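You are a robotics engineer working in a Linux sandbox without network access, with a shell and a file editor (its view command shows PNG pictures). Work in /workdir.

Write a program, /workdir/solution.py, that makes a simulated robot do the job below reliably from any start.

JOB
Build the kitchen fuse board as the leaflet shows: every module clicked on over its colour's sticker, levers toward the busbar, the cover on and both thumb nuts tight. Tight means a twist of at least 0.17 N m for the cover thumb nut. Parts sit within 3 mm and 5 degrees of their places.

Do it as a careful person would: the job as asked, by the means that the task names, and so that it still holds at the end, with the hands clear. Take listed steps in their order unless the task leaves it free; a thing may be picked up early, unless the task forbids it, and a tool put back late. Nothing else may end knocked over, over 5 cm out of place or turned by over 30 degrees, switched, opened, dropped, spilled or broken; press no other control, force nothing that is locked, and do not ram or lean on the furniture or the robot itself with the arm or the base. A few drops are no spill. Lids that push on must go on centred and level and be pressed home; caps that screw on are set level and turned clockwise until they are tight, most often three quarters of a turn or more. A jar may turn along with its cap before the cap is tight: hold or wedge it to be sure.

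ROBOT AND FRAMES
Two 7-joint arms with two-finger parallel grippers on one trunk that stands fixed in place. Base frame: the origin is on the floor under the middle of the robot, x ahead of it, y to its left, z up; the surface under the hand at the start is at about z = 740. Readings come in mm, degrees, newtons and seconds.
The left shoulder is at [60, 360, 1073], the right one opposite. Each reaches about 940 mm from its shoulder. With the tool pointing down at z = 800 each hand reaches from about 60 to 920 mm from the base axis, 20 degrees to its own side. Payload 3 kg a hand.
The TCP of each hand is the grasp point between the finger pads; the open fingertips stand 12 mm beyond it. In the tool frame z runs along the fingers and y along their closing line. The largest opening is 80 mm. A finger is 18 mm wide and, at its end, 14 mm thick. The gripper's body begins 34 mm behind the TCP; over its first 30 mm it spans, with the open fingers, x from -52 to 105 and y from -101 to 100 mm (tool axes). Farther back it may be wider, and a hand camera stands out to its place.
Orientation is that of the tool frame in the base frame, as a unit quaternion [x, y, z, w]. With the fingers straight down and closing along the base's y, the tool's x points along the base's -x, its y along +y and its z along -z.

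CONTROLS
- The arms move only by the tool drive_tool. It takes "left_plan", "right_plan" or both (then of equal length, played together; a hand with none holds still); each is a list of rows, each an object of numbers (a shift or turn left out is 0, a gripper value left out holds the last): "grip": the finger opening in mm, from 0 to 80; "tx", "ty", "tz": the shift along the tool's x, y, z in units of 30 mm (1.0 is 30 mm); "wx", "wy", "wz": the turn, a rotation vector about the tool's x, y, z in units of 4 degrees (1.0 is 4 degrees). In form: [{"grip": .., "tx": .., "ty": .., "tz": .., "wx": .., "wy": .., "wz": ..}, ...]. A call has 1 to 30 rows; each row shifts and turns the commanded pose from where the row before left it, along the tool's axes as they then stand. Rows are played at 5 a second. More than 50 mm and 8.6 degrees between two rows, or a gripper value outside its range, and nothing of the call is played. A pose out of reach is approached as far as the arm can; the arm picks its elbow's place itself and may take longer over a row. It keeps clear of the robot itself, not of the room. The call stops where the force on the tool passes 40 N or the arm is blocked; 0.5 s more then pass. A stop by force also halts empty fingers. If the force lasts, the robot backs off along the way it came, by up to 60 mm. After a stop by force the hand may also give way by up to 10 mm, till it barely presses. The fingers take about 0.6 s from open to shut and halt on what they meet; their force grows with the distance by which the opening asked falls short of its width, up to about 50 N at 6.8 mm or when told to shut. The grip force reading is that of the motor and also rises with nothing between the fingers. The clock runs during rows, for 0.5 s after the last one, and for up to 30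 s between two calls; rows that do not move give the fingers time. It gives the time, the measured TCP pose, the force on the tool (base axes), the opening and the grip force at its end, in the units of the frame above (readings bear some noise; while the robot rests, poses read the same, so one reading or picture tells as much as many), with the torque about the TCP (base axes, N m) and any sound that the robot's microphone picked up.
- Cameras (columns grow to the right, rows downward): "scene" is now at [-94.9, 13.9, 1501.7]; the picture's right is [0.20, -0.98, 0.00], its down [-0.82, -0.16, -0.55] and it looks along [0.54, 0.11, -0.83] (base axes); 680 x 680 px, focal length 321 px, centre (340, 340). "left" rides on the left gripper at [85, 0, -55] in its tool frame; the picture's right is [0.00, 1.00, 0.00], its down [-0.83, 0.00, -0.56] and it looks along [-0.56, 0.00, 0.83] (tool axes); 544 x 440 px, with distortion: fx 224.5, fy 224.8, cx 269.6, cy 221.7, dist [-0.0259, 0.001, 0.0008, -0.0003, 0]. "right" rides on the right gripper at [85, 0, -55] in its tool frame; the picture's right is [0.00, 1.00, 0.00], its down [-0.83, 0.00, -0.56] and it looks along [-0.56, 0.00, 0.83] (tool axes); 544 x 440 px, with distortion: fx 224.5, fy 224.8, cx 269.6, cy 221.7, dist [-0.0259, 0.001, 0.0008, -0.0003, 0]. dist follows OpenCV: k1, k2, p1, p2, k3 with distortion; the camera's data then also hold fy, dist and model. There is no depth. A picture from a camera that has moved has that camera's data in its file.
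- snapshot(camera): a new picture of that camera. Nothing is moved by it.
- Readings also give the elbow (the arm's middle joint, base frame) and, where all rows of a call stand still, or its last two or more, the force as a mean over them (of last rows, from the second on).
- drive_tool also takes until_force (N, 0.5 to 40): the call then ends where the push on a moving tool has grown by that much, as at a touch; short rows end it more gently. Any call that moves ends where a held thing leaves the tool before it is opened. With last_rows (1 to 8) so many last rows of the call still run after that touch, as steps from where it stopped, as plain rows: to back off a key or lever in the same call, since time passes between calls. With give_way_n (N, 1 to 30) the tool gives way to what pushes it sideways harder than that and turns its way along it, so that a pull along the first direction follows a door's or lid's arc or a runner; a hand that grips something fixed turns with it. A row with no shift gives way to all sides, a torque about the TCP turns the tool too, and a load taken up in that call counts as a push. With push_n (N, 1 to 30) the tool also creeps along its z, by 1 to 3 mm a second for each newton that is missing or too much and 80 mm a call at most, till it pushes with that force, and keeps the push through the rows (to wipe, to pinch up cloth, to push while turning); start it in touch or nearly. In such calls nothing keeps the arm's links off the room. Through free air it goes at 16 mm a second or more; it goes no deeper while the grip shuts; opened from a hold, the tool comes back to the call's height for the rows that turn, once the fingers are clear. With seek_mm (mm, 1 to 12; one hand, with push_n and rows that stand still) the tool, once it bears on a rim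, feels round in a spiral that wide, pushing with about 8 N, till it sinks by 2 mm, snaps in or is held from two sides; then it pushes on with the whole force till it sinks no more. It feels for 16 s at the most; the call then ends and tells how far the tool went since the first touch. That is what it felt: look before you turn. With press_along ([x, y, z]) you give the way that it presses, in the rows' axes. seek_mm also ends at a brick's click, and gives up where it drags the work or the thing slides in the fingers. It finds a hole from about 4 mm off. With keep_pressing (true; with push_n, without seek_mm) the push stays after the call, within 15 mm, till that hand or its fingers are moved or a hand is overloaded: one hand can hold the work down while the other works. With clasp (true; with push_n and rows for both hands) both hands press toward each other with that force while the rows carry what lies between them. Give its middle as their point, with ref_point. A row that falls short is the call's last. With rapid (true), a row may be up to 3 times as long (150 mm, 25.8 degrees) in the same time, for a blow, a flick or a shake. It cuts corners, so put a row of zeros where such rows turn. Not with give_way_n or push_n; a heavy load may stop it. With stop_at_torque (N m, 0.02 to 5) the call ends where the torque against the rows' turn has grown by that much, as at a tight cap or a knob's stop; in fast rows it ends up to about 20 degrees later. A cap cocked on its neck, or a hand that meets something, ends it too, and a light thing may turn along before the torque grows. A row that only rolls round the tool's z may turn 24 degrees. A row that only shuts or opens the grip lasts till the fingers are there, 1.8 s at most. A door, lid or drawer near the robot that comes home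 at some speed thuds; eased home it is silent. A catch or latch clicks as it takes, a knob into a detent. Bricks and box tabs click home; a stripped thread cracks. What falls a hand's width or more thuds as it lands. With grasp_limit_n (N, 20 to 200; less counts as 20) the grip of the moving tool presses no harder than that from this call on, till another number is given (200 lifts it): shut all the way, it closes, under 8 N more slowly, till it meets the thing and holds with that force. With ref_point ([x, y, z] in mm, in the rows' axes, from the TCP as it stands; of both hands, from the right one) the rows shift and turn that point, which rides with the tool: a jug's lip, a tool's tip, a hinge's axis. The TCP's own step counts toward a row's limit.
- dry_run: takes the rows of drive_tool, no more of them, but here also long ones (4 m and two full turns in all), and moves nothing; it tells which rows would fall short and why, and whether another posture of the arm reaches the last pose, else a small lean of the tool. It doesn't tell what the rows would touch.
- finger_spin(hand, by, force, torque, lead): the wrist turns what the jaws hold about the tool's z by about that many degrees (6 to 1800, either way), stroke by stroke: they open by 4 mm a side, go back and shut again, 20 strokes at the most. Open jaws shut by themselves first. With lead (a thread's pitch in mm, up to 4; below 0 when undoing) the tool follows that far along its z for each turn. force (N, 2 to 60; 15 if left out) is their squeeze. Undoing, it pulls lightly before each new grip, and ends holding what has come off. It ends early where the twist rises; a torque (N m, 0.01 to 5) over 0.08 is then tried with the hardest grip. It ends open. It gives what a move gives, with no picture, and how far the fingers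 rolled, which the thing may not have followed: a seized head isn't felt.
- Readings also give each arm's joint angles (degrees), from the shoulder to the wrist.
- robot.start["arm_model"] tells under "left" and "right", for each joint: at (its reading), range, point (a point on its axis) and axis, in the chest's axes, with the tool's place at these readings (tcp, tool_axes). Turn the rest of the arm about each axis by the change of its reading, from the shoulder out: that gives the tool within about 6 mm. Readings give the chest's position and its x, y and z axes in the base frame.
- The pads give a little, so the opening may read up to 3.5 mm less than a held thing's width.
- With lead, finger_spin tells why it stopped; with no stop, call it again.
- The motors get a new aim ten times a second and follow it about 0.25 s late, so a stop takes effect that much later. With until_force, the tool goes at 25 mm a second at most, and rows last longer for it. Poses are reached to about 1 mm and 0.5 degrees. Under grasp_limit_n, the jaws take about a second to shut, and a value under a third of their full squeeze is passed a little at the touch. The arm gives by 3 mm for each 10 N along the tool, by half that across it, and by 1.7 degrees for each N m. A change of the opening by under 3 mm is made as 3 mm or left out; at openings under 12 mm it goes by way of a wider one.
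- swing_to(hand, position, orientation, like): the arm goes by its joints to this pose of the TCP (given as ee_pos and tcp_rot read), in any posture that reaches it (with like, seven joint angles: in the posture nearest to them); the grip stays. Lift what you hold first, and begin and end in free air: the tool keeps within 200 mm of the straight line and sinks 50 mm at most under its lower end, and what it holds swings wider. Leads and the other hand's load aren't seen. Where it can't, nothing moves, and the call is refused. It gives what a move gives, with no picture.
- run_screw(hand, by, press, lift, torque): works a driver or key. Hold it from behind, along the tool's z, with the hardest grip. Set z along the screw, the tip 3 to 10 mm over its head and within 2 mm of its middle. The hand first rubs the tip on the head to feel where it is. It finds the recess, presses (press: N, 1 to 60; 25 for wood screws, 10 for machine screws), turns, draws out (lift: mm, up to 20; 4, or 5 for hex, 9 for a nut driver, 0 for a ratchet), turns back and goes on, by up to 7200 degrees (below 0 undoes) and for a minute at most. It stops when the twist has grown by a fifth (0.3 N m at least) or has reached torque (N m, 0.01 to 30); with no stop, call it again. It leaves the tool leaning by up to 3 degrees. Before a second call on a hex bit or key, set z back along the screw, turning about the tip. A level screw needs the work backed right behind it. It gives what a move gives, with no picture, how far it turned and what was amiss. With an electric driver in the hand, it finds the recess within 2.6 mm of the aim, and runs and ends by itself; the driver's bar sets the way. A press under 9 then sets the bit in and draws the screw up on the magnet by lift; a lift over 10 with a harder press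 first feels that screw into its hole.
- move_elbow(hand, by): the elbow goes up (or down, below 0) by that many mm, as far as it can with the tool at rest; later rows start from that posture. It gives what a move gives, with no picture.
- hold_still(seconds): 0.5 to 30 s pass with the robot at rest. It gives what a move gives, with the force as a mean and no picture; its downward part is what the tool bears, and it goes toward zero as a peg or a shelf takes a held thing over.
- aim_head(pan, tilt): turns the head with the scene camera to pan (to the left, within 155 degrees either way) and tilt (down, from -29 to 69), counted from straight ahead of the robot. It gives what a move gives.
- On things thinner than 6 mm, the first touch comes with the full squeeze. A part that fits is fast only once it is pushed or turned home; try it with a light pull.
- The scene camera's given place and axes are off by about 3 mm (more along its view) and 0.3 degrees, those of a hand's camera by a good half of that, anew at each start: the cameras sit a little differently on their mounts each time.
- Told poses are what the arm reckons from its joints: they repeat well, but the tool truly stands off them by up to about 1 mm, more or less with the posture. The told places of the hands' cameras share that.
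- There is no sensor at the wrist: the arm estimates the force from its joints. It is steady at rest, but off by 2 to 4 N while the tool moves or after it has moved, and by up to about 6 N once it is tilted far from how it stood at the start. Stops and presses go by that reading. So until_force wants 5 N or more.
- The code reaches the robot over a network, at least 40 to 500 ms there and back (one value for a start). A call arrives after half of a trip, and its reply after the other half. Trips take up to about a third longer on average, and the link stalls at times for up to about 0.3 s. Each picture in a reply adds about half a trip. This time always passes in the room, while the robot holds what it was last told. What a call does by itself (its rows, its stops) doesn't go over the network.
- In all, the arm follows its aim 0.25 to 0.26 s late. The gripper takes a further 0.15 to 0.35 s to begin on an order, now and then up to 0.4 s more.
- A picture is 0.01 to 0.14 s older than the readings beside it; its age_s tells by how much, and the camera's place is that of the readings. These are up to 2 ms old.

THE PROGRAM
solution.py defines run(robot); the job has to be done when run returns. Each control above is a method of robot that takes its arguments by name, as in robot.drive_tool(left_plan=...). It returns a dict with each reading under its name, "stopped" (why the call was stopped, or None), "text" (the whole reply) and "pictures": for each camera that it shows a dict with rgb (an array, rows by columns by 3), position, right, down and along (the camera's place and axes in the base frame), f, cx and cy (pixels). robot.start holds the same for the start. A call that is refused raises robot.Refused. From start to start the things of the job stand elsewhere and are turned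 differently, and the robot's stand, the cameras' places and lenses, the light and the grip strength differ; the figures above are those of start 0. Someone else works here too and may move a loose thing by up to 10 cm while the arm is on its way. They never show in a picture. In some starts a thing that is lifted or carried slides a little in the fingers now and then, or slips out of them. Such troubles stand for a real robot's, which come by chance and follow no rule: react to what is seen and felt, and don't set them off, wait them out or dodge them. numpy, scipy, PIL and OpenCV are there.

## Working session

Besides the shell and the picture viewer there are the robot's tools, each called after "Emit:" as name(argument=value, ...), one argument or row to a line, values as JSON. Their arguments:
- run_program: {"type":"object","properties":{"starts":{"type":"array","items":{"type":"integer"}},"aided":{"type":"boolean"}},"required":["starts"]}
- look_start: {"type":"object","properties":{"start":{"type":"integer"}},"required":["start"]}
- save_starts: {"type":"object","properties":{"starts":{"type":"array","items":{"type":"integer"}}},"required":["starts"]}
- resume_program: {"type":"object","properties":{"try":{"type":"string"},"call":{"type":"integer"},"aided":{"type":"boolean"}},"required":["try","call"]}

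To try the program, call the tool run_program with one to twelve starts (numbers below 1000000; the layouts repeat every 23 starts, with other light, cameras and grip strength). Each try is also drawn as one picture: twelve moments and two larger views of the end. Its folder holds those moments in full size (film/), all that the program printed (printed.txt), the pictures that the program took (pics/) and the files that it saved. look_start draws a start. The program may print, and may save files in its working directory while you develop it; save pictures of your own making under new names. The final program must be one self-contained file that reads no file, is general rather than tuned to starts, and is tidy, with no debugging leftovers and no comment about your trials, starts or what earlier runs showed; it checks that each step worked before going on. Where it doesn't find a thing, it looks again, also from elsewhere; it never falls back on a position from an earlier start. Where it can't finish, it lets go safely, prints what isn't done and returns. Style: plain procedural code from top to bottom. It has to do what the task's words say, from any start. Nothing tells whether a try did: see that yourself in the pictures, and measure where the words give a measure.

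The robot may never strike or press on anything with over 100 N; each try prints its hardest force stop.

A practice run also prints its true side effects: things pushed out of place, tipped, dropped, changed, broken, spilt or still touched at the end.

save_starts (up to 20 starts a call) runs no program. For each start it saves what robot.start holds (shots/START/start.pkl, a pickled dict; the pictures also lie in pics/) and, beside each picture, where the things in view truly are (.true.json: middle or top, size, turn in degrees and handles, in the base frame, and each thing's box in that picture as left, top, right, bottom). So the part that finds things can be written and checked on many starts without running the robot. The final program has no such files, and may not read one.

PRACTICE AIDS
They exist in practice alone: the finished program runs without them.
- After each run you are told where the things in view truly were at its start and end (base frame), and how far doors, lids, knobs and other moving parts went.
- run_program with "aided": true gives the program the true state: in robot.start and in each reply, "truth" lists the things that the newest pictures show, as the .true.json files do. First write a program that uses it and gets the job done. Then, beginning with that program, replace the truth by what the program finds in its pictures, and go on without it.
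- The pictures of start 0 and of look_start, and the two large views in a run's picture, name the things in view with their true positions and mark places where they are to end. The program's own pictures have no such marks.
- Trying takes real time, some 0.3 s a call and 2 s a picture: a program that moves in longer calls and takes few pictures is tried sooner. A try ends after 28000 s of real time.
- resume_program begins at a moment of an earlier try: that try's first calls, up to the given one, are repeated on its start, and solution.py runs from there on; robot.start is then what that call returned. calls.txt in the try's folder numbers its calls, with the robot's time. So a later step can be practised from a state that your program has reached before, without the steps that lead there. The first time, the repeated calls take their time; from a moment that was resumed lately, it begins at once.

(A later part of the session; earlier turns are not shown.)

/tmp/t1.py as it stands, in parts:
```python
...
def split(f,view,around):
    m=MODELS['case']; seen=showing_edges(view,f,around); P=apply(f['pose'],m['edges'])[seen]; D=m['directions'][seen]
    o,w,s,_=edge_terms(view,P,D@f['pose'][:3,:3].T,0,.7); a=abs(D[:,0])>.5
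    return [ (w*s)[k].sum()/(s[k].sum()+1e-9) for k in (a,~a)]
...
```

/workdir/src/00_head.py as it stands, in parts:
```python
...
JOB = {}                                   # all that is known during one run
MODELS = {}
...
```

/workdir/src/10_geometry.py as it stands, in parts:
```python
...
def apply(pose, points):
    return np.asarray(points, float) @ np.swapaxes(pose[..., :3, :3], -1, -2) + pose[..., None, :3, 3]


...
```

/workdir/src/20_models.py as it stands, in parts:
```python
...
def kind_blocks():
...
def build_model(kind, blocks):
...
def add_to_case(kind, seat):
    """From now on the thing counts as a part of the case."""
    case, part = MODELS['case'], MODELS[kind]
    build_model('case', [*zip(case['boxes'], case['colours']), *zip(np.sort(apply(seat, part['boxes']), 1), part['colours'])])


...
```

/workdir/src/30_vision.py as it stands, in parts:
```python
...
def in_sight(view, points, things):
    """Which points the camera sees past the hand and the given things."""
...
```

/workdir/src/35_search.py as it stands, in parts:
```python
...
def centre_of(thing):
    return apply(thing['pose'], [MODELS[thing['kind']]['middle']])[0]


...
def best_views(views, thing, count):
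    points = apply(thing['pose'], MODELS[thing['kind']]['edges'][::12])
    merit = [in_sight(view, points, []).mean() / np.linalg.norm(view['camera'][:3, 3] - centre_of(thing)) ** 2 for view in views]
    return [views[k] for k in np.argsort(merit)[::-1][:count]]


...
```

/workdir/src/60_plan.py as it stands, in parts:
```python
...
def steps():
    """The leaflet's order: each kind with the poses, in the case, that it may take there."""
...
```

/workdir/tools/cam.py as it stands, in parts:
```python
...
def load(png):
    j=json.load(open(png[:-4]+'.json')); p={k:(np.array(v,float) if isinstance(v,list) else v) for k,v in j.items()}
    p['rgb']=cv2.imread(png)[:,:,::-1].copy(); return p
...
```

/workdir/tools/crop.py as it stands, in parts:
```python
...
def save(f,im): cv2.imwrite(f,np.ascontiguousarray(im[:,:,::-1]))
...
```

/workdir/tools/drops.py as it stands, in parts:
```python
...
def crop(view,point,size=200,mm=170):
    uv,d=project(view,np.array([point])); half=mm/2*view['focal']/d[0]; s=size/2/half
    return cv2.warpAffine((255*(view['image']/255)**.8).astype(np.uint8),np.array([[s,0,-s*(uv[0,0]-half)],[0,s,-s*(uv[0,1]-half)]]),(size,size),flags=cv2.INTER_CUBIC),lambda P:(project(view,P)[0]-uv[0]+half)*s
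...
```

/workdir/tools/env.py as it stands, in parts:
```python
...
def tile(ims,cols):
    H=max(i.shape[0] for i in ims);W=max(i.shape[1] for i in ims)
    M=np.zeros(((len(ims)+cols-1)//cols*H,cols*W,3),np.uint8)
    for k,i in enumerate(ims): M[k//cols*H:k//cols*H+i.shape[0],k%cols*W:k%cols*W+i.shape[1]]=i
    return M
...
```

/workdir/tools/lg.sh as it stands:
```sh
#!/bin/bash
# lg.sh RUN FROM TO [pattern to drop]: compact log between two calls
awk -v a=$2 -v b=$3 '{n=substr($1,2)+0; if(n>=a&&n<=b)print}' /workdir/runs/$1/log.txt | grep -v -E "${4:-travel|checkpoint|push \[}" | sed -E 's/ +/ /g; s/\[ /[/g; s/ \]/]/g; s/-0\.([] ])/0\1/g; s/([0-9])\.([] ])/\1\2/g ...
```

Emit:
run_program(
  starts=[36,37,38,39,40,41,42,43,44,45,46,47],
  aided=true,
)

```text
start 36: the program ran to its end; ended at 4235 s after 2953 calls; force stops 0; side effects: none; picture: runs/038_start36/film.png
truly, at the start (base frame, mm): fuse board case middle [570.0, 85.0, 776.0], turned -180.0 degrees; cable entry grommet middle [361.0, -4.0, 751.0], turned -73.0 degrees; cable entry grommet middle [682.0, 224.0, 751.0], turned -16.0 degrees; cable entry grommet middle [387.0, -134.0, 751.0], turned -9.0 degrees; yellow busbar middle [250.0, 254.0, 753.0], turned 62.0 degrees; fuse board cover middle [579.0, -103.0, 754.0], turned 175.0 degrees; red isolator middle [418.0, 272.0, 758.0], turned 88.0 degrees; yellow safety trip middle [244.0, 8.0, 758.0], turned 155.0 degrees; black hob breaker middle [788.0, 106.0, 777.0], turned -164.0 degrees; purple oven breaker middle [905.0, -35.0, 777.0], turned 165.0 degrees; blue worktop breaker middle [414.0, -48.0, 777.0], turned -172.0 degrees; orange washer breaker middle [739.0, 190.0, 777.0], turned 177.0 degrees;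 pink fridge breaker middle [850.0, 8.0, 777.0], turned 178.0 degrees; green lighting breaker middle [749.0, 9.0, 777.0], turned -178.0 degrees; blanking module middle [781.0, -119.0, 749.0], turned 142.0 degrees; rail end stop middle [825.0, 203.0, 759.0], turned -172.0 degrees
truly, at the end (base frame, mm): fuse board case middle [569.0, 86.0, 776.0], turned 180.0 degrees; cable entry grommet middle [621.0, 7.0, 758.0], turned 180.0 degrees; cable entry grommet middle [570.0, 8.0, 758.0], turned 180.0 degrees; yellow busbar middle [560.0, 134.0, 757.0], turned 180.0 degrees; fuse board cover middle [569.0, 86.0, 784.0], turned 180.0 degrees; red isolator middle [650.0, 86.0, 783.0], turned 180.0 degrees; yellow safety trip middle [614.0, 86.0, 783.0], turned 180.0 degrees; black hob breaker middle [587.0, 86.0, 783.0], turned 180.0 degrees; purple oven breaker middle [944.0, -19.0, 749.0], turned 159.0 degrees; blue worktop breaker middle [551.0, 86.0, 783.0], turned -180.0 degrees; orange washer breaker middle [533.0, 86.0, 783.0], turned -180.0 degrees; pink fridge breaker middle [515.0, 86.0, 783.0], turned -180.0 degrees; green lighting breaker middle [497.0, 86.0, 783.0], turned 180.0 degrees; blanking module middle [479.0, 86.0, 779.0], turned 0.0 degrees; cover thumb nut middle [466.0, 142.0, 806.0], turned -58.0 degrees; cover thumb nut middle [673.0, 30.0, 806.0], turned -118.0 degrees
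D 49 grommet fail; grommet NO PLAN
203 grommet fail; grommet NO PLAN
257 grommet fail; grommet NO PLAN
313 grommet fail; grommet NO PLAN
369 grommet fail; grommet NO PLAN
425 grommet fail; 425 GAVE UP grommet
437 busbar fail; D 508 busbar fail; 580 busbar fail; D 741 neutral fail; 1161 red mod fail; D 1237 red mod fail; 1310 red mod fail; 1557 red mod fail; 1803 purple  fail; purple module NO PLAN
1845 purple  fail; purple module NO PLAN
1880 purple  fail; purple module NO PLAN
1915 purple  fail; purple module NO PLAN
1950 purple  fail; purple module NO PLAN
1985 purple  fail; 1985 GAVE UP purple module
D 2042 orange  fail; D 2307 white m fail; D 2549 cover fail; 2621 cover fail;

start 37: the program ran to its end; ended at 2632 s after 1729 calls; force stops 0; side effects: none; picture: runs/038_start37/film.png
truly, at the start (base frame, mm): fuse board case middle [517.0, 160.0, 776.0], turned 95.0 degrees; cable entry grommet middle [309.0, 21.0, 751.0], turned -160.0 degrees; cable entry grommet middle [361.0, 8.0, 751.0], turned -39.0 degrees; cable entry grommet middle [342.0, -160.0, 751.0], turned 45.0 degrees; yellow busbar middle [329.0, 177.0, 753.0], turned 85.0 degrees; fuse board cover middle [576.0, -73.0, 754.0], turned 177.0 degrees; red isolator middle [355.0, -89.0, 777.0], turned -179.0 degrees; yellow safety trip middle [250.0, -109.0, 758.0], turned -25.0 degrees; black hob breaker middle [778.0, -97.0, 777.0], turned -150.0 degrees; purple oven breaker middle [902.0, -82.0, 777.0], turned 141.0 degrees; blue worktop breaker middle [414.0, -114.0, 777.0], turned -171.0 degrees; orange washer breaker middle [713.0, 117.0, 777.0], turned -146.0 degrees; pink fridge breaker middle [842.0, 22.0, 777.0], turned -148.0 degrees; green lighting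 breaker middle [649.0, 78.0, 777.0], turned -169.0 degrees; blanking module middle [701.0, 260.0, 749.0], turned 103.0 degrees; rail end stop middle [838.0, 111.0, 759.0], turned -172.0 degrees
truly, at the end (base frame, mm): fuse board case middle [517.0, 159.0, 776.0], turned 95.0 degrees; cable entry grommet middle [443.0, 101.0, 758.0], turned 95.0 degrees; cable entry grommet middle [439.0, 152.0, 758.0], turned -85.0 degrees; cable entry grommet middle [434.0, 204.0, 758.0], turned -85.0 degrees; fuse board cover middle [517.0, 159.0, 784.0], turned 95.0 degrees; red isolator middle [525.0, 79.0, 782.0], turned 95.0 degrees; yellow safety trip middle [521.0, 114.0, 783.0], turned 95.0 degrees; black hob breaker middle [519.0, 141.0, 783.0], turned 95.0 degrees; purple oven breaker middle [517.0, 159.0, 783.0], turned 95.0 degrees; blue worktop breaker middle [516.0, 177.0, 783.0], turned 95.0 degrees; orange washer breaker middle [514.0, 195.0, 783.0], turned 95.0 degrees; pink fridge breaker middle [513.0, 213.0, 783.0], turned 95.0 degrees; green lighting breaker middle [511.0, 231.0, 783.0], turned 95.0 degrees; blanking module middle [509.0, 249.0, 779.0], turned -85.0 degrees; cover thumb nut middle [564.0, 268.0, 806.0], turned -5.0 degrees; cover thumb nut middle [471.0, 51.0, 806.0], turned -136.0 degrees
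D 46 grommet fail; D 263 grommet fail; D 388 busbar fail; D 628 earth b fail; D 854 yellow  fail; D 1478 nut fail;

start 38: the program ran to its end; ended at 4271 s after 2614 calls; force stops 2, the hardest at 42 N; side effects: none; picture: runs/038_start38/film.png
truly, at the start (base frame, mm): fuse board case middle [536.0, 102.0, 776.0], turned 85.0 degrees; cable entry grommet middle [291.0, -87.0, 751.0], turned 176.0 degrees; cable entry grommet middle [311.0, 36.0, 751.0], turned 55.0 degrees; cable entry grommet middle [284.0, 137.0, 751.0], turned -117.0 degrees; yellow busbar middle [328.0, 87.0, 753.0], turned 6.0 degrees; fuse board cover middle [567.0, -150.0, 754.0], turned -178.0 degrees; red isolator middle [348.0, -126.0, 777.0], turned -176.0 degrees; yellow safety trip middle [255.0, -165.0, 758.0], turned 34.0 degrees; black hob breaker middle [784.0, -15.0, 777.0], turned 174.0 degrees; purple oven breaker middle [885.0, -122.0, 777.0], turned 165.0 degrees; blue worktop breaker middle [403.0, -128.0, 777.0], turned 178.0 degrees; orange washer breaker middle [699.0, 88.0, 777.0], turned 172.0 degrees; pink fridge breaker middle [832.0, -36.0, 777.0], turned 177.0 degrees; green lighting breaker middle [725.0, -28.0, 777.0], turned 180.0 degrees; blanking module middle [751.0, -153.0, 749.0], turned 91.0 degrees; rail end stop middle [764.0, 93.0, 759.0], turned -150.0 degrees
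truly, at the end (base frame, mm): fuse board case middle [535.0, 104.0, 776.0], turned 85.0 degrees; cable entry grommet middle [461.0, 163.0, 758.0], turned 85.0 degrees; cable entry grommet middle [452.0, 60.0, 758.0], turned 85.0 degrees; cable entry grommet middle [457.0, 112.0, 758.0], turned -94.0 degrees; fuse board cover middle [535.0, 105.0, 784.0], turned 85.0 degrees; red isolator middle [527.0, 24.0, 782.0], turned 85.0 degrees; yellow safety trip middle [531.0, 60.0, 783.0], turned 85.0 degrees; black hob breaker middle [533.0, 86.0, 783.0], turned 84.0 degrees; purple oven breaker middle [535.0, 104.0, 783.0], turned 84.0 degrees; blue worktop breaker middle [537.0, 122.0, 783.0], turned 85.0 degrees; orange washer breaker middle [538.0, 140.0, 783.0], turned 85.0 degrees; pink fridge breaker middle [540.0, 158.0, 783.0], turned 85.0 degrees; green lighting breaker middle [542.0, 176.0, 783.0], turned 85.0 degrees; blanking module middle [543.0, 194.0, 780.0], turned -95.0 degrees; cover thumb nut middle [332.0, 121.0, 752.0], turned 13.0 degrees; cover thumb nut middle [470.0, 6.0, 806.0], turned -152.0 degrees
D 154 grommet fail; 338 busbar fail; D 479 neutral fail; 753 earth b fail; D 828 earth b fail; 926 earth b fail; D 1252 blue mo fail; D 1535 white m fail; 1610 white m fail; 1921 end sto fail; D 2144 nut fail; nut NO PLAN
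2299 nut fail; nut NO PLAN
2355 nut fail; 2430 nut fail; 2500 nut fail; nut NO PLAN
2554 nut fail; nut NO PLAN
2610 nut fail; 2610 GAVE UP nut

start 39: the program ran to its end; ended at 2777 s after 1685 calls; force stops 2, the hardest at 42 N; side effects: none; picture: runs/038_start39/film.png
truly, at the start (base frame, mm): fuse board case middle [570.0, 25.0, 776.0], turned 179.0 degrees; cable entry grommet middle [273.0, -30.0, 751.0], turned -130.0 degrees; cable entry grommet middle [313.0, 105.0, 751.0], turned -56.0 degrees; cable entry grommet middle [321.0, -246.0, 751.0], turned 35.0 degrees; yellow busbar middle [268.0, 170.0, 753.0], turned 84.0 degrees; fuse board cover middle [570.0, -157.0, 754.0], turned 180.0 degrees; red isolator middle [346.0, -76.0, 777.0], turned 163.0 degrees; yellow safety trip middle [236.0, -116.0, 758.0], turned 167.0 degrees; black hob breaker middle [779.0, -130.0, 777.0], turned 169.0 degrees; purple oven breaker middle [794.0, 24.0, 777.0], turned 167.0 degrees; blue worktop breaker middle [404.0, -82.0, 777.0], turned 176.0 degrees; orange washer breaker middle [745.0, 58.0, 777.0], turned 176.0 degrees; pink fridge breaker middle [843.0, -103.0, 777.0], turned -173.0 degrees; green lighting breaker middle [738.0, -67.0, 777.0], turned 180.0 degrees; blanking module middle [720.0, 279.0, 749.0], turned 4.0 degrees; rail end stop middle [819.0, 149.0, 759.0], turned 163.0 degrees
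truly, at the end (base frame, mm): fuse board case middle [568.0, 26.0, 776.0], turned 178.0 degrees; cable entry grommet middle [514.0, -51.0, 758.0], turned -2.0 degrees; cable entry grommet middle [619.0, -54.0, 758.0], turned 179.0 degrees; cable entry grommet middle [566.0, -53.0, 758.0], turned 179.0 degrees; fuse board cover middle [568.0, 26.0, 794.0], turned 179.0 degrees; red isolator middle [649.0, 23.0, 783.0], turned 179.0 degrees; yellow safety trip middle [613.0, 24.0, 783.0], turned 178.0 degrees; black hob breaker middle [586.0, 25.0, 783.0], turned 178.0 degrees; purple oven breaker middle [568.0, 26.0, 783.0], turned 178.0 degrees; blue worktop breaker middle [550.0, 26.0, 783.0], turned 178.0 degrees; orange washer breaker middle [532.0, 27.0, 782.0], turned 178.0 degrees; pink fridge breaker middle [514.0, 27.0, 782.0], turned 179.0 degrees; green lighting breaker middle [496.0, 28.0, 782.0], turned 178.0 degrees; blanking module middle [479.0, 30.0, 780.0], turned -2.0 degrees; cover thumb nut middle [534.0, 154.0, 748.0], turned 170.0 degrees; rail end stop middle [464.0, 28.0, 765.0], turned -1.0 degrees
D 449 red mod fail; D 1126 end sto fail; D 1267 cover fail; 1457 cover fail; cover NO PLAN
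1513 cover fail; cover NO PLAN
1569 cover fail; cover NO PLAN
1625 cover fail; cover NO PLAN
1681 cover fail; 1681 GAVE UP cover

start 40: the program ran to its end; ended at 3136 s after 1922 calls; force stops 1, the hardest at 40 N; side effects: none; picture: runs/038_start40/film.png
truly, at the start (base frame, mm): fuse board case middle [563.0, 99.0, 776.0], turned 94.0 degrees; cable entry grommet middle [229.0, -155.0, 751.0], turned 104.0 degrees; cable entry grommet middle [373.0, -9.0, 751.0], turned 81.0 degrees; cable entry grommet middle [424.0, -12.0, 751.0], turned 148.0 degrees; yellow busbar middle [433.0, 93.0, 753.0], turned -77.0 degrees; fuse board cover middle [566.0, -155.0, 754.0], turned 178.0 degrees; red isolator middle [321.0, -190.0, 758.0], turned -14.0 degrees; yellow safety trip middle [305.0, -48.0, 758.0], turned 9.0 degrees; black hob breaker middle [792.0, 29.0, 777.0], turned 167.0 degrees; purple oven breaker middle [895.0, -18.0, 777.0], turned -166.0 degrees; blue worktop breaker middle [411.0, -130.0, 777.0], turned -176.0 degrees; orange washer breaker middle [691.0, -10.0, 777.0], turned -161.0 degrees; pink fridge breaker middle [854.0, -24.0, 777.0], turned 180.0 degrees; green lighting breaker middle [722.0, -110.0, 777.0], turned 177.0 degrees; blanking module middle [859.0, -126.0, 773.0], turned -93.0 degrees; rail end stop middle [734.0, 174.0, 759.0], turned 173.0 degrees
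truly, at the end (base frame, mm): fuse board case middle [564.0, 100.0, 776.0], turned 93.0 degrees; cable entry grommet middle [488.0, 43.0, 758.0], turned 93.0 degrees; cable entry grommet middle [482.0, 147.0, 758.0], turned 92.0 degrees; cable entry grommet middle [485.0, 96.0, 758.0], turned -87.0 degrees; fuse board cover middle [564.0, 101.0, 784.0], turned 94.0 degrees; red isolator middle [568.0, 19.0, 783.0], turned 94.0 degrees; yellow safety trip middle [566.0, 55.0, 783.0], turned 94.0 degrees; black hob breaker middle [921.0, 48.0, 749.0], turned 41.0 degrees; purple oven breaker middle [564.0, 100.0, 783.0], turned 93.0 degrees; blue worktop breaker middle [563.0, 118.0, 783.0], turned 93.0 degrees; orange washer breaker middle [562.0, 136.0, 783.0], turned 93.0 degrees; pink fridge breaker middle [561.0, 154.0, 783.0], turned 93.0 degrees; green lighting breaker middle [560.0, 172.0, 783.0], turned 94.0 degrees; blanking module middle [559.0, 191.0, 779.0], turned -87.0 degrees; cover thumb nut middle [514.0, -7.0, 806.0], turned -6.0 degrees; rail end stop middle [949.0, 133.0, 745.0], turned 156.0 degrees
D 547 dark mo fail; dark module NO PLAN
601 dark mo fail; dark module NO PLAN
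648 dark mo fail; dark module NO PLAN
695 dark mo fail; dark module NO PLAN
742 dark mo fail; dark module NO PLAN
789 dark mo fail; 789 GAVE UP dark module
D 934 pink mo fail; D 1205 end sto fail; 1397 end sto stuc; 1397 GAVE UP end stop
1404 end sto fail; end stop NO PLAN
1460 end sto fail; end stop NO PLAN
1507 end sto fail; end stop NO PLAN
1554 end sto fail; end stop NO PLAN
1601 end sto fail; end stop NO PLAN
1648 end sto fail; 1648 GAVE UP end stop

start 41: the program ran to its end; ended at 3203 s after 2005 calls; force stops 0; side effects: none; picture: runs/038_start41/film.png
truly, at the start (base frame, mm): fuse board case middle [579.0, 32.0, 776.0], turned -180.0 degrees; cable entry grommet middle [323.0, -23.0, 751.0], turned 148.0 degrees; cable entry grommet middle [419.0, 75.0, 751.0], turned -121.0 degrees; cable entry grommet middle [495.0, 171.0, 751.0], turned 110.0 degrees; yellow busbar middle [296.0, 66.0, 753.0], turned -168.0 degrees; fuse board cover middle [567.0, -165.0, 754.0], turned 180.0 degrees; red isolator middle [350.0, -215.0, 758.0], turned 92.0 degrees; yellow safety trip middle [241.0, -186.0, 758.0], turned 18.0 degrees; black hob breaker middle [784.0, -29.0, 777.0], turned -178.0 degrees; purple oven breaker middle [792.0, 72.0, 777.0], turned 175.0 degrees; blue worktop breaker middle [410.0, -117.0, 777.0], turned -170.0 degrees; orange washer breaker middle [706.0, 187.0, 777.0], turned -167.0 degrees; pink fridge breaker middle [875.0, -16.0, 777.0], turned -165.0 degrees; green lighting breaker middle [737.0, -45.0, 777.0], turned 180.0 degrees; blanking module middle [866.0, -118.0, 749.0], turned 67.0 degrees; rail end stop middle [847.0, 141.0, 759.0], turned 160.0 degrees
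truly, at the end (base frame, mm): fuse board case middle [578.0, 33.0, 776.0], turned 180.0 degrees; cable entry grommet middle [631.0, -45.0, 758.0], turned 0.0 degrees; cable entry grommet middle [526.0, -46.0, 758.0], turned 0.0 degrees; cable entry grommet middle [578.0, -46.0, 758.0], turned 180.0 degrees; fuse board cover middle [578.0, 33.0, 784.0], turned 180.0 degrees; red isolator middle [659.0, 33.0, 783.0], turned 180.0 degrees; yellow safety trip middle [623.0, 33.0, 783.0], turned -180.0 degrees; black hob breaker middle [596.0, 33.0, 783.0], turned 180.0 degrees; purple oven breaker middle [578.0, 33.0, 783.0], turned -180.0 degrees; blue worktop breaker middle [560.0, 33.0, 783.0], turned -179.0 degrees; orange washer breaker middle [542.0, 33.0, 783.0], turned 180.0 degrees; pink fridge breaker middle [524.0, 33.0, 783.0], turned 180.0 degrees; green lighting breaker middle [506.0, 33.0, 783.0], turned -180.0 degrees; blanking module middle [488.0, 33.0, 779.0], turned 180.0 degrees; cover thumb nut middle [474.0, 89.0, 806.0], turned -107.0 degrees; cover thumb nut middle [682.0, -23.0, 806.0], turned 58.0 degrees
35 grommet fail; D 305 neutral fail; D 725 purple  fail; D 923 orange  fail; D 1104 green m fail; 1257 white m fail; 1319 white m fail; D 1388 white m fail; 1526 end sto fail; D 1673 cover fail;

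start 42: the program ran to its end; ended at 7831 s after 4878 calls; force stops 0; side effects: legs leg2 tipped; legs leg3 tipped; legs leg2 was pushed out of place; legs leg3 was pushed out of place; picture: runs/038_start42/film.png
truly, at the start (base frame, mm): fuse board case middle [575.0, -77.0, 776.0], turned -179.0 degrees; cable entry grommet middle [354.0, -62.0, 751.0], turned 164.0 degrees; cable entry grommet middle [313.0, 39.0, 751.0], turned -89.0 degrees; cable entry grommet middle [402.0, 20.0, 751.0], turned 75.0 degrees; yellow busbar middle [310.0, -280.0, 753.0], turned -4.0 degrees; fuse board cover middle [564.0, -259.0, 754.0], turned 178.0 degrees; red isolator middle [355.0, -199.0, 777.0], turned 173.0 degrees; yellow safety trip middle [265.0, -184.0, 758.0], turned -2.0 degrees; black hob breaker middle [767.0, -254.0, 777.0], turned 178.0 degrees; purple oven breaker middle [897.0, -133.0, 777.0], turned 176.0 degrees; blue worktop breaker middle [411.0, -211.0, 777.0], turned 179.0 degrees; orange washer breaker middle [738.0, -47.0, 777.0], turned -176.0 degrees; pink fridge breaker middle [784.0, -54.0, 777.0], turned -176.0 degrees; green lighting breaker middle [751.0, -151.0, 777.0], turned -177.0 degrees; blanking module middle [858.0, -301.0, 749.0], turned -109.0 degrees; rail end stop middle [763.0, 39.0, 759.0], turned -179.0 degrees
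truly, at the end (base frame, mm): fuse board case middle [575.0, -78.0, 776.0], turned -179.0 degrees; cable entry grommet middle [628.0, -156.0, 758.0], turned -179.0 degrees; cable entry grommet middle [576.0, -157.0, 758.0], turned 1.0 degrees; cable entry grommet middle [524.0, -157.0, 758.0], turned -179.0 degrees; yellow busbar middle [327.0, -271.0, 744.0], turned -11.0 degrees; fuse board cover middle [576.0, -79.0, 784.0], turned -179.0 degrees; red isolator middle [656.0, -77.0, 783.0], turned -180.0 degrees; yellow safety trip middle [620.0, -78.0, 783.0], turned -179.0 degrees; black hob breaker middle [593.0, -78.0, 783.0], turned -179.0 degrees; purple oven breaker middle [575.0, -78.0, 783.0], turned -180.0 degrees; blue worktop breaker middle [509.0, -89.0, 760.0], turned -11.0 degrees; orange washer breaker middle [943.0, -175.0, 749.0], turned -90.0 degrees; pink fridge breaker middle [322.0, -94.0, 777.0], turned 2.0 degrees; green lighting breaker middle [857.0, -169.0, 749.0], turned -67.0 degrees; blanking module middle [622.0, 138.0, 773.0], turned -149.0 degrees; rail end stop middle [679.0, -77.0, 765.0], turned 1.0 degrees
D 199 busbar fail; busbar NO PLAN
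343 busbar fail; busbar NO PLAN
394 busbar fail; busbar NO PLAN
447 busbar fail; busbar NO PLAN
500 busbar fail; busbar NO PLAN
553 busbar fail; 553 GAVE UP busbar
D 699 red mod fail; D 1007 blue mo fail; blue module NO PLAN
1063 blue mo fail; blue module NO PLAN
1119 blue mo fail; blue module NO PLAN
1175 blue mo fail; blue module NO PLAN
1231 blue mo fail; blue module NO PLAN
1287 blue mo fail; 1287 GAVE UP blue module
1336 orange  fail; 1436 orange  fail; 1536 orange  fail; D 1613 orange  fail; orange module NO PLAN
1669 orange  fail; orange module NO PLAN
1725 orange  fail; orange module NO PLAN
1781 orange  fail; 1781 GAVE UP orange module
1823 pink mo fail; D 1896 pink mo fail; 2039 pink mo fail; 2136 pink mo fail; 2232 pink mo fail; 2331 pink mo fail; 2427 pink mo fail; 2523 pink mo fail; 2622 pink mo fail; 2723 pink mo fail; 2723 GAVE UP pink module
D 2743 green m fail; green module NO PLAN
2797 green m fail; green module NO PLAN
2853 green m fail; green module NO PLAN
2909 green m fail; green module NO PLAN
2965 green m fail; green module NO PLAN
3021 green m fail; 3021 GAVE UP green module
3108 white m fail; D 3182 white m fail; 3331 white m fail; 3430 white m fail; 3529 white m fail; 3629 white m fail; 3731 white m fail; 3831 white m fail; 3932 white m fail; 4034 white m fail; 4034 GAVE UP white module
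end stop NO PLAN
4074 end sto fail; end stop NO PLAN
4123 end sto fail; end stop NO PLAN
4173 end sto fail; end stop NO PLAN
4223 end sto fail; end stop NO PLAN
4273 end sto fail; 4273 GAVE UP end stop
D 4294 cover fail; 4395 cover fail; 4482 cover fail; survey 4536 ['cover'] 
survey 4565 ['cover'] 
cover NO PLAN
4565 cover fail;

start 43: the program ran to its end; ended at 3188 s after 1781 calls; force stops 4, the hardest at 44 N; side effects: none; picture: runs/038_start43/film.png
truly, at the start (base frame, mm): fuse board case middle [572.0, 22.0, 776.0], turned -175.0 degrees; cable entry grommet middle [310.0, -39.0, 751.0], turned 144.0 degrees; cable entry grommet middle [382.0, -8.0, 751.0], turned -27.0 degrees; cable entry grommet middle [220.0, -84.0, 751.0], turned -50.0 degrees; yellow busbar middle [497.0, 220.0, 753.0], turned -36.0 degrees; fuse board cover middle [577.0, -201.0, 754.0], turned 174.0 degrees; red isolator middle [315.0, -144.0, 758.0], turned -135.0 degrees; yellow safety trip middle [265.0, -268.0, 758.0], turned 166.0 degrees; black hob breaker middle [779.0, -40.0, 777.0], turned 168.0 degrees; purple oven breaker middle [883.0, -87.0, 777.0], turned -164.0 degrees; blue worktop breaker middle [400.0, -221.0, 777.0], turned 172.0 degrees; orange washer breaker middle [738.0, 82.0, 777.0], turned 172.0 degrees; pink fridge breaker middle [835.0, -95.0, 777.0], turned 180.0 degrees; green lighting breaker middle [754.0, -157.0, 777.0], turned 179.0 degrees; blanking module middle [868.0, -226.0, 749.0], turned 87.0 degrees; rail end stop middle [795.0, 116.0, 759.0], turned -156.0 degrees
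truly, at the end (base frame, mm): fuse board case middle [571.0, 23.0, 776.0], turned -175.0 degrees; cable entry grommet middle [578.0, -56.0, 758.0], turned 5.0 degrees; cable entry grommet middle [527.0, -60.0, 758.0], turned -175.0 degrees; cable entry grommet middle [630.0, -51.0, 758.0], turned -175.0 degrees; fuse board cover middle [572.0, 22.0, 784.0], turned -175.0 degrees; red isolator middle [652.0, 30.0, 783.0], turned -175.0 degrees; yellow safety trip middle [616.0, 27.0, 783.0], turned -175.0 degrees; black hob breaker middle [589.0, 24.0, 783.0], turned -175.0 degrees; purple oven breaker middle [571.0, 23.0, 783.0], turned -175.0 degrees; blue worktop breaker middle [553.0, 21.0, 783.0], turned -175.0 degrees; orange washer breaker middle [535.0, 19.0, 783.0], turned -175.0 degrees; pink fridge breaker middle [517.0, 18.0, 783.0], turned -175.0 degrees; green lighting breaker middle [499.0, 16.0, 783.0], turned -175.0 degrees; blanking module middle [481.0, 14.0, 779.0], turned -175.0 degrees; cover thumb nut middle [680.0, -24.0, 806.0], turned 132.0 degrees; cover thumb nut middle [462.0, 69.0, 806.0], turned 126.0 degrees
D 780 white m fail; D 932 end sto fail; 1097 end sto fail; 1278 end sto stuc; 1278 GAVE UP end stop
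D 1297 cover fail; D 1444 nut fail; D 1614 nut fail;

start 44: the program ran to its end; ended at 2622 s after 1745 calls; force stops 0; side effects: none; picture: runs/038_start44/film.png
truly, at the start (base frame, mm): fuse board case middle [620.0, -15.0, 776.0], turned 180.0 degrees; cable entry grommet middle [373.0, -184.0, 751.0], turned -140.0 degrees; cable entry grommet middle [491.0, 134.0, 751.0], turned 139.0 degrees; cable entry grommet middle [338.0, 147.0, 751.0], turned -131.0 degrees; yellow busbar middle [589.0, 167.0, 753.0], turned -139.0 degrees; fuse board cover middle [636.0, -211.0, 754.0], turned -178.0 degrees; red isolator middle [344.0, -105.0, 777.0], turned -177.0 degrees; yellow safety trip middle [301.0, -293.0, 758.0], turned -12.0 degrees; black hob breaker middle [835.0, -42.0, 777.0], turned 175.0 degrees; purple oven breaker middle [825.0, -146.0, 777.0], turned -172.0 degrees; blue worktop breaker middle [451.0, -103.0, 777.0], turned 158.0 degrees; orange washer breaker middle [772.0, 2.0, 777.0], turned 180.0 degrees; pink fridge breaker middle [895.0, -176.0, 777.0], turned 152.0 degrees; green lighting breaker middle [787.0, -95.0, 777.0], turned 180.0 degrees; blanking module middle [713.0, 169.0, 749.0], turned 73.0 degrees; rail end stop middle [821.0, 98.0, 759.0], turned -161.0 degrees
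truly, at the end (base frame, mm): fuse board case middle [617.0, -17.0, 776.0], turned 179.0 degrees; cable entry grommet middle [564.0, -96.0, 758.0], turned -1.0 degrees; cable entry grommet middle [669.0, -96.0, 758.0], turned 0.0 degrees; cable entry grommet middle [617.0, -95.0, 758.0], turned -1.0 degrees; fuse board cover middle [617.0, -18.0, 784.0], turned 180.0 degrees; red isolator middle [698.0, -18.0, 783.0], turned 179.0 degrees; yellow safety trip middle [662.0, -18.0, 783.0], turned 179.0 degrees; black hob breaker middle [635.0, -17.0, 783.0], turned 179.0 degrees; purple oven breaker middle [617.0, -17.0, 783.0], turned 179.0 degrees; blue worktop breaker middle [599.0, -17.0, 783.0], turned 179.0 degrees; orange washer breaker middle [581.0, -17.0, 783.0], turned 179.0 degrees; pink fridge breaker middle [563.0, -17.0, 783.0], turned 180.0 degrees; green lighting breaker middle [545.0, -16.0, 783.0], turned 180.0 degrees; blanking module middle [527.0, -17.0, 779.0], turned -1.0 degrees; cover thumb nut middle [721.0, -74.0, 806.0], turned 39.0 degrees; cover thumb nut middle [514.0, 40.0, 806.0], turned -14.0 degrees
35 grommet fail; D 214 grommet fail; D 339 busbar fail; D 835 purple  fail; D D 1411 cover fail;

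start 45: the program ran to its end; ended at 2530 s after 1654 calls; force stops 2, the hardest at 40 N; side effects: none; picture: runs/038_start45/film.png
truly, at the start (base frame, mm): fuse board case middle [519.0, 34.0, 776.0], turned -175.0 degrees; cable entry grommet middle [368.0, -237.0, 751.0], turned 153.0 degrees; cable entry grommet middle [334.0, 120.0, 751.0], turned 142.0 degrees; cable entry grommet middle [364.0, -177.0, 751.0], turned -96.0 degrees; yellow busbar middle [359.0, 243.0, 753.0], turned -33.0 degrees; fuse board cover middle [585.0, -166.0, 754.0], turned -178.0 degrees; red isolator middle [274.0, -210.0, 758.0], turned -144.0 degrees; yellow safety trip middle [252.0, 112.0, 758.0], turned -82.0 degrees; black hob breaker middle [791.0, -55.0, 777.0], turned 164.0 degrees; purple oven breaker middle [900.0, -66.0, 777.0], turned -179.0 degrees; blue worktop breaker middle [432.0, -116.0, 777.0], turned 179.0 degrees; orange washer breaker middle [689.0, 182.0, 777.0], turned 167.0 degrees; pink fridge breaker middle [842.0, -81.0, 777.0], turned 171.0 degrees; green lighting breaker middle [713.0, 25.0, 777.0], turned 171.0 degrees; blanking module middle [813.0, 216.0, 749.0], turned -127.0 degrees; rail end stop middle [750.0, -10.0, 759.0], turned 176.0 degrees
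truly, at the end (base frame, mm): fuse board case middle [519.0, 34.0, 776.0], turned -175.0 degrees; cable entry grommet middle [475.0, -50.0, 758.0], turned 5.0 degrees; cable entry grommet middle [526.0, -44.0, 758.0], turned 5.0 degrees; cable entry grommet middle [578.0, -39.0, 758.0], turned 5.0 degrees; fuse board cover middle [520.0, 34.0, 784.0], turned -175.0 degrees; red isolator middle [599.0, 41.0, 783.0], turned 5.0 degrees; yellow safety trip middle [564.0, 38.0, 783.0], turned -175.0 degrees; black hob breaker middle [537.0, 35.0, 783.0], turned -175.0 degrees; purple oven breaker middle [519.0, 34.0, 783.0], turned -175.0 degrees; blue worktop breaker middle [501.0, 32.0, 783.0], turned -175.0 degrees; orange washer breaker middle [483.0, 30.0, 783.0], turned -175.0 degrees; pink fridge breaker middle [465.0, 28.0, 783.0], turned -175.0 degrees; green lighting breaker middle [447.0, 27.0, 783.0], turned -175.0 degrees; blanking module middle [429.0, 25.0, 779.0], turned 5.0 degrees; cover thumb nut middle [410.0, 80.0, 806.0], turned -145.0 degrees; cover thumb nut middle [628.0, -13.0, 806.0], turned 147.0 degrees
D 197 busbar fail; D 405 earth b fail; D 545 red mod fail; D 1238 cover fail; D 1360 nut fail;

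start 46: the program ran to its end; ended at 5770 s after 3627 calls; force stops 16, the hardest at 44 N; side effects: none; picture: runs/038_start46/film.png
truly, at the start (base frame, mm): fuse board case middle [552.0, 125.0, 776.0], turned 177.0 degrees; cable entry grommet middle [640.0, 247.0, 751.0], turned 120.0 degrees; cable entry grommet middle [599.0, 337.0, 751.0], turned 61.0 degrees; cable entry grommet middle [307.0, 60.0, 751.0], turned 79.0 degrees; yellow busbar middle [338.0, 179.0, 753.0], turned -96.0 degrees; fuse board cover middle [571.0, -58.0, 754.0], turned -180.0 degrees; red isolator middle [354.0, -53.0, 758.0], turned -171.0 degrees; yellow safety trip middle [245.0, -46.0, 758.0], turned -46.0 degrees; black hob breaker middle [794.0, -4.0, 777.0], turned 169.0 degrees; purple oven breaker middle [788.0, 150.0, 777.0], turned 166.0 degrees; blue worktop breaker middle [354.0, 51.0, 777.0], turned 169.0 degrees; orange washer breaker middle [731.0, 273.0, 777.0], turned 168.0 degrees; pink fridge breaker middle [851.0, -17.0, 777.0], turned 161.0 degrees; green lighting breaker middle [715.0, 126.0, 777.0], turned -180.0 degrees; blanking module middle [874.0, 373.0, 749.0], turned 116.0 degrees; rail end stop middle [849.0, 271.0, 759.0], turned -165.0 degrees
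truly, at the end (base frame, mm): fuse board case middle [547.0, 130.0, 776.0], turned 177.0 degrees; cable entry grommet middle [543.0, 52.0, 761.0], turned 177.0 degrees; cable entry grommet middle [595.0, 48.0, 758.0], turned 177.0 degrees; cable entry grommet middle [491.0, 54.0, 758.0], turned 177.0 degrees; fuse board cover middle [546.0, 130.0, 784.0], turned 177.0 degrees; red isolator middle [628.0, 126.0, 783.0], turned 177.0 degrees; yellow safety trip middle [592.0, 128.0, 783.0], turned 177.0 degrees; black hob breaker middle [565.0, 129.0, 783.0], turned 177.0 degrees; purple oven breaker middle [547.0, 130.0, 783.0], turned 177.0 degrees; blue worktop breaker middle [529.0, 131.0, 783.0], turned 177.0 degrees; orange washer breaker middle [511.0, 132.0, 783.0], turned 177.0 degrees; pink fridge breaker middle [493.0, 133.0, 783.0], turned 177.0 degrees; green lighting breaker middle [475.0, 134.0, 783.0], turned 177.0 degrees; blanking module middle [457.0, 135.0, 779.0], turned -3.0 degrees; cover thumb nut middle [648.0, 69.0, 806.0], turned -107.0 degrees; cover thumb nut middle [416.0, 166.0, 752.0], turned -93.0 degrees
159 grommet fail; D 237 grommet fail; 320 grommet fail; 549 grommet fail; 672 grommet fail; 800 grommet fail; 1040 grommet fail; 1168 grommet fail; 1342 grommet fail; 1466 grommet fail; 1466 GAVE UP grommet
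1772 earth b fail; 1928 earth b fail; 2088 earth b fail; 2245 earth b fail; 2408 earth b fail; D 2871 green m fail; D 3345 nut fail; nut NO PLAN
3399 nut fail; nut NO PLAN
3455 nut fail; nut NO PLAN
3511 nut fail; nut NO PLAN
3567 nut fail; nut NO PLAN
3623 nut fail; 3623 GAVE UP nut

start 47: the program ran to its end; ended at 2422 s after 1616 calls; force stops 0; side effects: none; picture: runs/038_start47/film.png
truly, at the start (base frame, mm): fuse board case middle [522.0, 87.0, 776.0], turned 172.0 degrees; cable entry grommet middle [346.0, 207.0, 751.0], turned 129.0 degrees; cable entry grommet middle [245.0, 97.0, 751.0], turned -54.0 degrees; cable entry grommet middle [358.0, -27.0, 751.0], turned -125.0 degrees; yellow busbar middle [565.0, 236.0, 753.0], turned -179.0 degrees; fuse board cover middle [557.0, -120.0, 754.0], turned 177.0 degrees; red isolator middle [342.0, -178.0, 758.0], turned 51.0 degrees; yellow safety trip middle [259.0, -140.0, 758.0], turned -8.0 degrees; black hob breaker middle [775.0, -8.0, 777.0], turned 179.0 degrees; purple oven breaker middle [869.0, -95.0, 777.0], turned -179.0 degrees; blue worktop breaker middle [403.0, -70.0, 777.0], turned 180.0 degrees; orange washer breaker middle [741.0, 146.0, 777.0], turned -176.0 degrees; pink fridge breaker middle [759.0, -119.0, 777.0], turned -168.0 degrees; green lighting breaker middle [707.0, 22.0, 777.0], turned -174.0 degrees; blanking module middle [907.0, 209.0, 749.0], turned -16.0 degrees; rail end stop middle [815.0, 110.0, 759.0], turned -151.0 degrees
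truly, at the end (base frame, mm): fuse board case middle [521.0, 87.0, 776.0], turned 172.0 degrees; cable entry grommet middle [511.0, 9.0, 758.0], turned -8.0 degrees; cable entry grommet middle [562.0, 2.0, 758.0], turned 173.0 degrees; cable entry grommet middle [459.0, 16.0, 758.0], turned -8.0 degrees; fuse board cover middle [521.0, 87.0, 784.0], turned 172.0 degrees; red isolator middle [601.0, 76.0, 783.0], turned 173.0 degrees; yellow safety trip middle [566.0, 81.0, 783.0], turned 172.0 degrees; black hob breaker middle [539.0, 85.0, 783.0], turned 172.0 degrees; purple oven breaker middle [521.0, 87.0, 783.0], turned 172.0 degrees; blue worktop breaker middle [503.0, 90.0, 783.0], turned 172.0 degrees; orange washer breaker middle [485.0, 92.0, 783.0], turned 172.0 degrees; pink fridge breaker middle [468.0, 94.0, 783.0], turned 172.0 degrees; green lighting breaker middle [450.0, 97.0, 783.0], turned 172.0 degrees; blanking module middle [432.0, 100.0, 779.0], turned -8.0 degrees; cover thumb nut middle [426.0, 157.0, 806.0], turned 96.0 degrees; cover thumb nut middle [617.0, 18.0, 806.0], turned -74.0 degrees
D 217 busbar fail; busbar NO PLAN
271 busbar fail; busbar NO PLAN
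327 busbar fail; busbar NO PLAN
383 busbar fail; busbar NO PLAN
439 busbar fail; busbar NO PLAN
495 busbar fail; 495 GAVE UP busbar
D 1066 white m fail; D 1284 cover fail;
```

```bash
cd /workdir; W=250 tools/lg.sh 038_start45 520 700 'travel|push|survey:|checkpoint' | head -50; grep -E "^\[(5[5-9]|6[0-9])[0-9] " runs/038_start45/log.txt | grep -o "red module \[[^;]*;"
```

```text
[520] ! ['heard: snap']
[521] ## pressed off [0 -0.1 0.2] turn [-0.3 0 -0.3] F [-0.7 -0.4 0.9] op 52.8
[524] fit case case shift [-0.2 0.1 -1] turn [0 0 0] sharp 0.48 n 957 
[524] fit after earth bar shift [0.4 -0.1 -0.4] turn [-1 -1.3 -0.7] sharp 0.39 n 270 
[524] seated [0.5 0.7 -0.4] [1.2 -1.1 -0.7]
[524] === red module [274.1 -210.1 758.1] left site 0 [13 0 67] y37 p50 > y180 p-40 slack 14 worth 22 to [592.5 287.5]
[531] fit seen red module shift [-0.1 -0.6 0.9] turn [-0.1 0.1 0] sharp 0.67 n 232 [0.66, 0.66, 0.67]
[533] fit seen red module shift [0 -0.3 1.5] turn [0 0 -0.1] sharp 0.56 n 247 [0.56, 0.56, 0.55]
[539] gripped 44.7 of 45.0 off [0.1 0.3 0.3]
[542] DROP red module [104 104 130]
[543] put back 0.0
[599] fallen red module [(array([316., -46., 759]), 0.45)] best 0.45
[599] === red module [315.8 -45.7 758.3] left site 0 [13 0 67] y179 p50 > y180 p-40 slack 14 worth 23 to [592.5 287.5]
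[605] fit seen red module shift [-0.1 -0.3 0.4] turn [0 -0.1 0] sharp 0.75 n 232 [0.65, 0.65, 0.65]
[607] fit seen red module shift [0.4 0.1 0.7] turn [0 -0.1 -0.1] sharp 0.53 n 245 [0.45, 0.44, 0.46]
[614] gripped 44.7 of 45.0 off [-0.5 -0.5 0.5]
[618] fit load red module shift [-0.3 -0.2 -0.2] turn [0 -0.3 0] sharp 0.44 n 241 [0.44, 0.46, 0.41, 0.31]
[621] set down at 1.0 over table 52.6 44.3
[623] === red module [592.8 287.3 776.9] left site 0 [0 0 64.5] y0 p0 > y-175 p0 slack 14 worth 20 SEAT
[628] fit seen red module shift [0.1 -0.4 0.5] turn [0.1 0 -0.4] sharp 0.48 n 414 [0.3, 0.3, 0.3]
[630] fit seen red module shift [0 0 0.8] turn [0.1 0 0.1] sharp 0.45 n 422 [0.3, 0.3, 0.19]
[636] gripped 44.7 of 45.0 off [0.2 0.1 -0.2]
[640] fit load red module shift [0.4 0.1 -0.2] turn [-0.2 0.2 0] sharp 0.39 n 331 [0.39, 0.39, 0.38, 0.25]
[640] fit case case shift [-0.1 -0.2 0.3] turn [0 -0.3 -0.1] sharp 0.56 n 588 
[647] fit load red module shift [0 0 0] turn [-0.2 0.2 0] sharp 0.35 n 332 [0.35, 0.36, 0.29, 0.25]
[647] fit case case shift [-0.2 0.2 0.4] turn [-0.1 -0.2 0.1] sharp 0.49 n 628 
[653] ## lowered 0.0 off [0.2 -0.1 1.9] turn [-0.2 0.1 0.2] F [-1.2 0.9 -1.2] op 44.7
[659] ! ['heard: snap']
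[660] ## pressed off [-0.3 0 0.1] turn [-0.1 0 0.2] F [-2 -1.1 -0.7] op 44.7
[663] fit case case shift [0.5 0 0.6] turn [0 -0.1 0] sharp 0.49 n 1078 
[663] fit after red module shift [-0.1 0.1 -0.2] turn [0.4 0.4 -0.5] sharp 0.38 n 422 
[663] seated [0.3 -0.4 -0.2] [-0.4 -0.4 -0.5]
[663] === yellow module [251.9 111.9 757.3] right site 0 [16 0 59] y98 p0 > y180 p0 slack 14 worth 24 to [306.9 92.5]
[669] fit seen yellow module shift [-0.1 -0.1 0.9] turn [0 0 0.1] sharp 0.62 n 218 [0.55, 0.55, 0.55]
[671] fit seen yellow module shift [0.1 0.1 0.3] turn [0.1 0.1 -0.1] sharp 0.46 n 249 [0.38, 0.38, 0.35]
[678] gripped 44.7 of 45.0 off [0.2 0.2 0]
[682] fit load yellow module shift [0.1 -0.2 -0.2] turn [0 -0.1 -0.2] sharp 0.41 n 236 [0.41, 0.41, 0.22, 0.24]
[685] set down at 0.4 over table 21.6 67.5
[687] === yellow module [269.9 93.2 757.5] right site 0 [13 0 67] y180 p50 > y-150 p-40 slack 14 worth 21 to [285 -137.5]
[691] fit seen yellow module shift [0 -1 1.1] turn [0 -0.1 0.2] sharp 0.70 n 232 [0.69, 0.69, 0.69]
[693] fit seen yellow module shift [-0.4 -0.3 0.7] turn [0 0 -0.1] sharp 0.50 n 245 [0.49, 0.49, 0.5]
[700] gripped 44.7 of 45.0 off [-0.4 -0.2 0.2]
red module [316 -46] (0, -90, 0) 0.49;
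```

```bash
cd /workdir; cat > tools/sv.py <<'E'
# sv.py RUN:CALL:kind ... : close views of a saved survey with the found things of that kind drawn
exec(open('/workdir/tools/drops.py').read())
def load_survey(run,call):
    S=pickle.load(open('/workdir/runs/%s/survey%04d.pkl'%(run,call),'rb'))
    st=sorted(glob.glob('/workdir/runs/%s/state*.pkl'%run)); before=[f for f in st if int(f[-8:-4])<call][-1]; after=[f for f in st if int(f[-8:-4])>=call][0]
    B=pickle.load(open(before,'rb')); JOB.update(B); JOB['tints']=S['tints']; JOB['things']=S['things']; JOB['case']=[t for t in S['things'] if t['kind']=='case'][0]
    A=pickle.load(open(after,'rb')); JOB['strangers']=A['strangers']; JOB['over table']=A['over table']
    build_model('case',kind_blocks()['case']); gave=[]
    import re
    n=0
    for l in open('/workdir/runs/%s/log.txt'%run):
        m=re.match(r'\[(\d+) ',l)
        if m and int(m.group(1))>call: break
        if 'GAVE UP' in l: gave.append(n)
        if '  seated' in l or 'GAVE UP' in l: pass
        if 'checkpoint' in l: 
            f='/workdir/runs/%s/state%04d.pkl'%(run,int(m.group(1))); n=20-len(pickle.load(open(f,'rb'))['to do'])
    for i,(k,seats) in enumerate(steps()[:20-S['left']]):
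        if i not in gave: add_to_case(k,seats[0])
    JOB['to do']=steps()[20-S['left']:]
    for v in S['views']: v['image']=cv2.imdecode(v['image'],1)
    S['before']=B; return S
if sys.argv[0].endswith('sv.py'):
    ims=[]
    for a in sys.argv[1:]:
        run,call,kind=a.split(':'); S=load_survey('038_start'+run if len(run)==2 else run,int(call)); kind=JOB['to do'][0][0] if not kind else kind
        T=[t for t in S['things'] if t['kind'].startswith(kind)]; d=S['before']['doubted']
        th=min(T,key=lambda t:np.linalg.norm(centre_of(t)-centre_of(d))) if T and d else T[0] if T else d
        th=next((t for t in T if 'fallen' in t),th)
        print(a,th['kind'],centre_of(th).round(),'in case',apply(np.linalg.inv(JOB['case']['pose']),[centre_of(th)])[0].round(),th['pose'][2,:3].round(2),'merit %.2f'%th.get('merit',0),'fallen' in th,len(S['views']))
        for v in best_views(S['views'],th,8)[::2]:
            im,P=crop(v,centre_of(th),270,max(150,2.4*MODELS[th['kind']]['radius'])); E_=apply(th['pose'],MODELS[th['kind']]['edges'])
            for q in P(E_[in_sight(v,E_,JOB['things'])])[::2]: cv2.circle(im,(int(q[0]),int(q[1])),1,(255,0,0),-1)
            ims.append(im)
    save('view/a.png',tile(ims,4))
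E
for r in 36 38 39 40 42 43 46 47; do echo $r $(ls runs/038_start$r | grep 'survey[0-9]' | sed 's/survey//; s/.pkl//' | head -40); done
```

```text
36 0103 0257 0313 0369 0425 0488 0562 0634 0795 1215 1291 1364 1613 1845 1880 1915 1950 1985 2096 2361 2603 2675
38 0208 0394 0533 0809 0884 0982 1306 1591 1666 1977 2198 2355 2411 2484 2554 2610
39 0503 1180 1321 1350 1513 1569 1625 1681
40 0601 0648 0695 0742 0789 0990 1259 1460 1507 1554 1601 1648
42 0250 0394 0447 0500 0553 0755 1063 1119 1175 1231 1287 1390 1490 1592 1669 1725 1781 1877 1950 2093 2190 2286 2385 2481 2579 2678 2797 2853 2909 2965 3021 3162 3236 3385 3484 3585 3685 3785 3885 3988
43 0825 0986 1153 1351 1500 1670
46 0215 0291 0374 0603 0726 0854 1094 1222 1396 1826 1982 2142 2299 2462 2925 3399 3455 3511 3567 3623
47 0271 0327 0383 0439 0495 1120 1338
```

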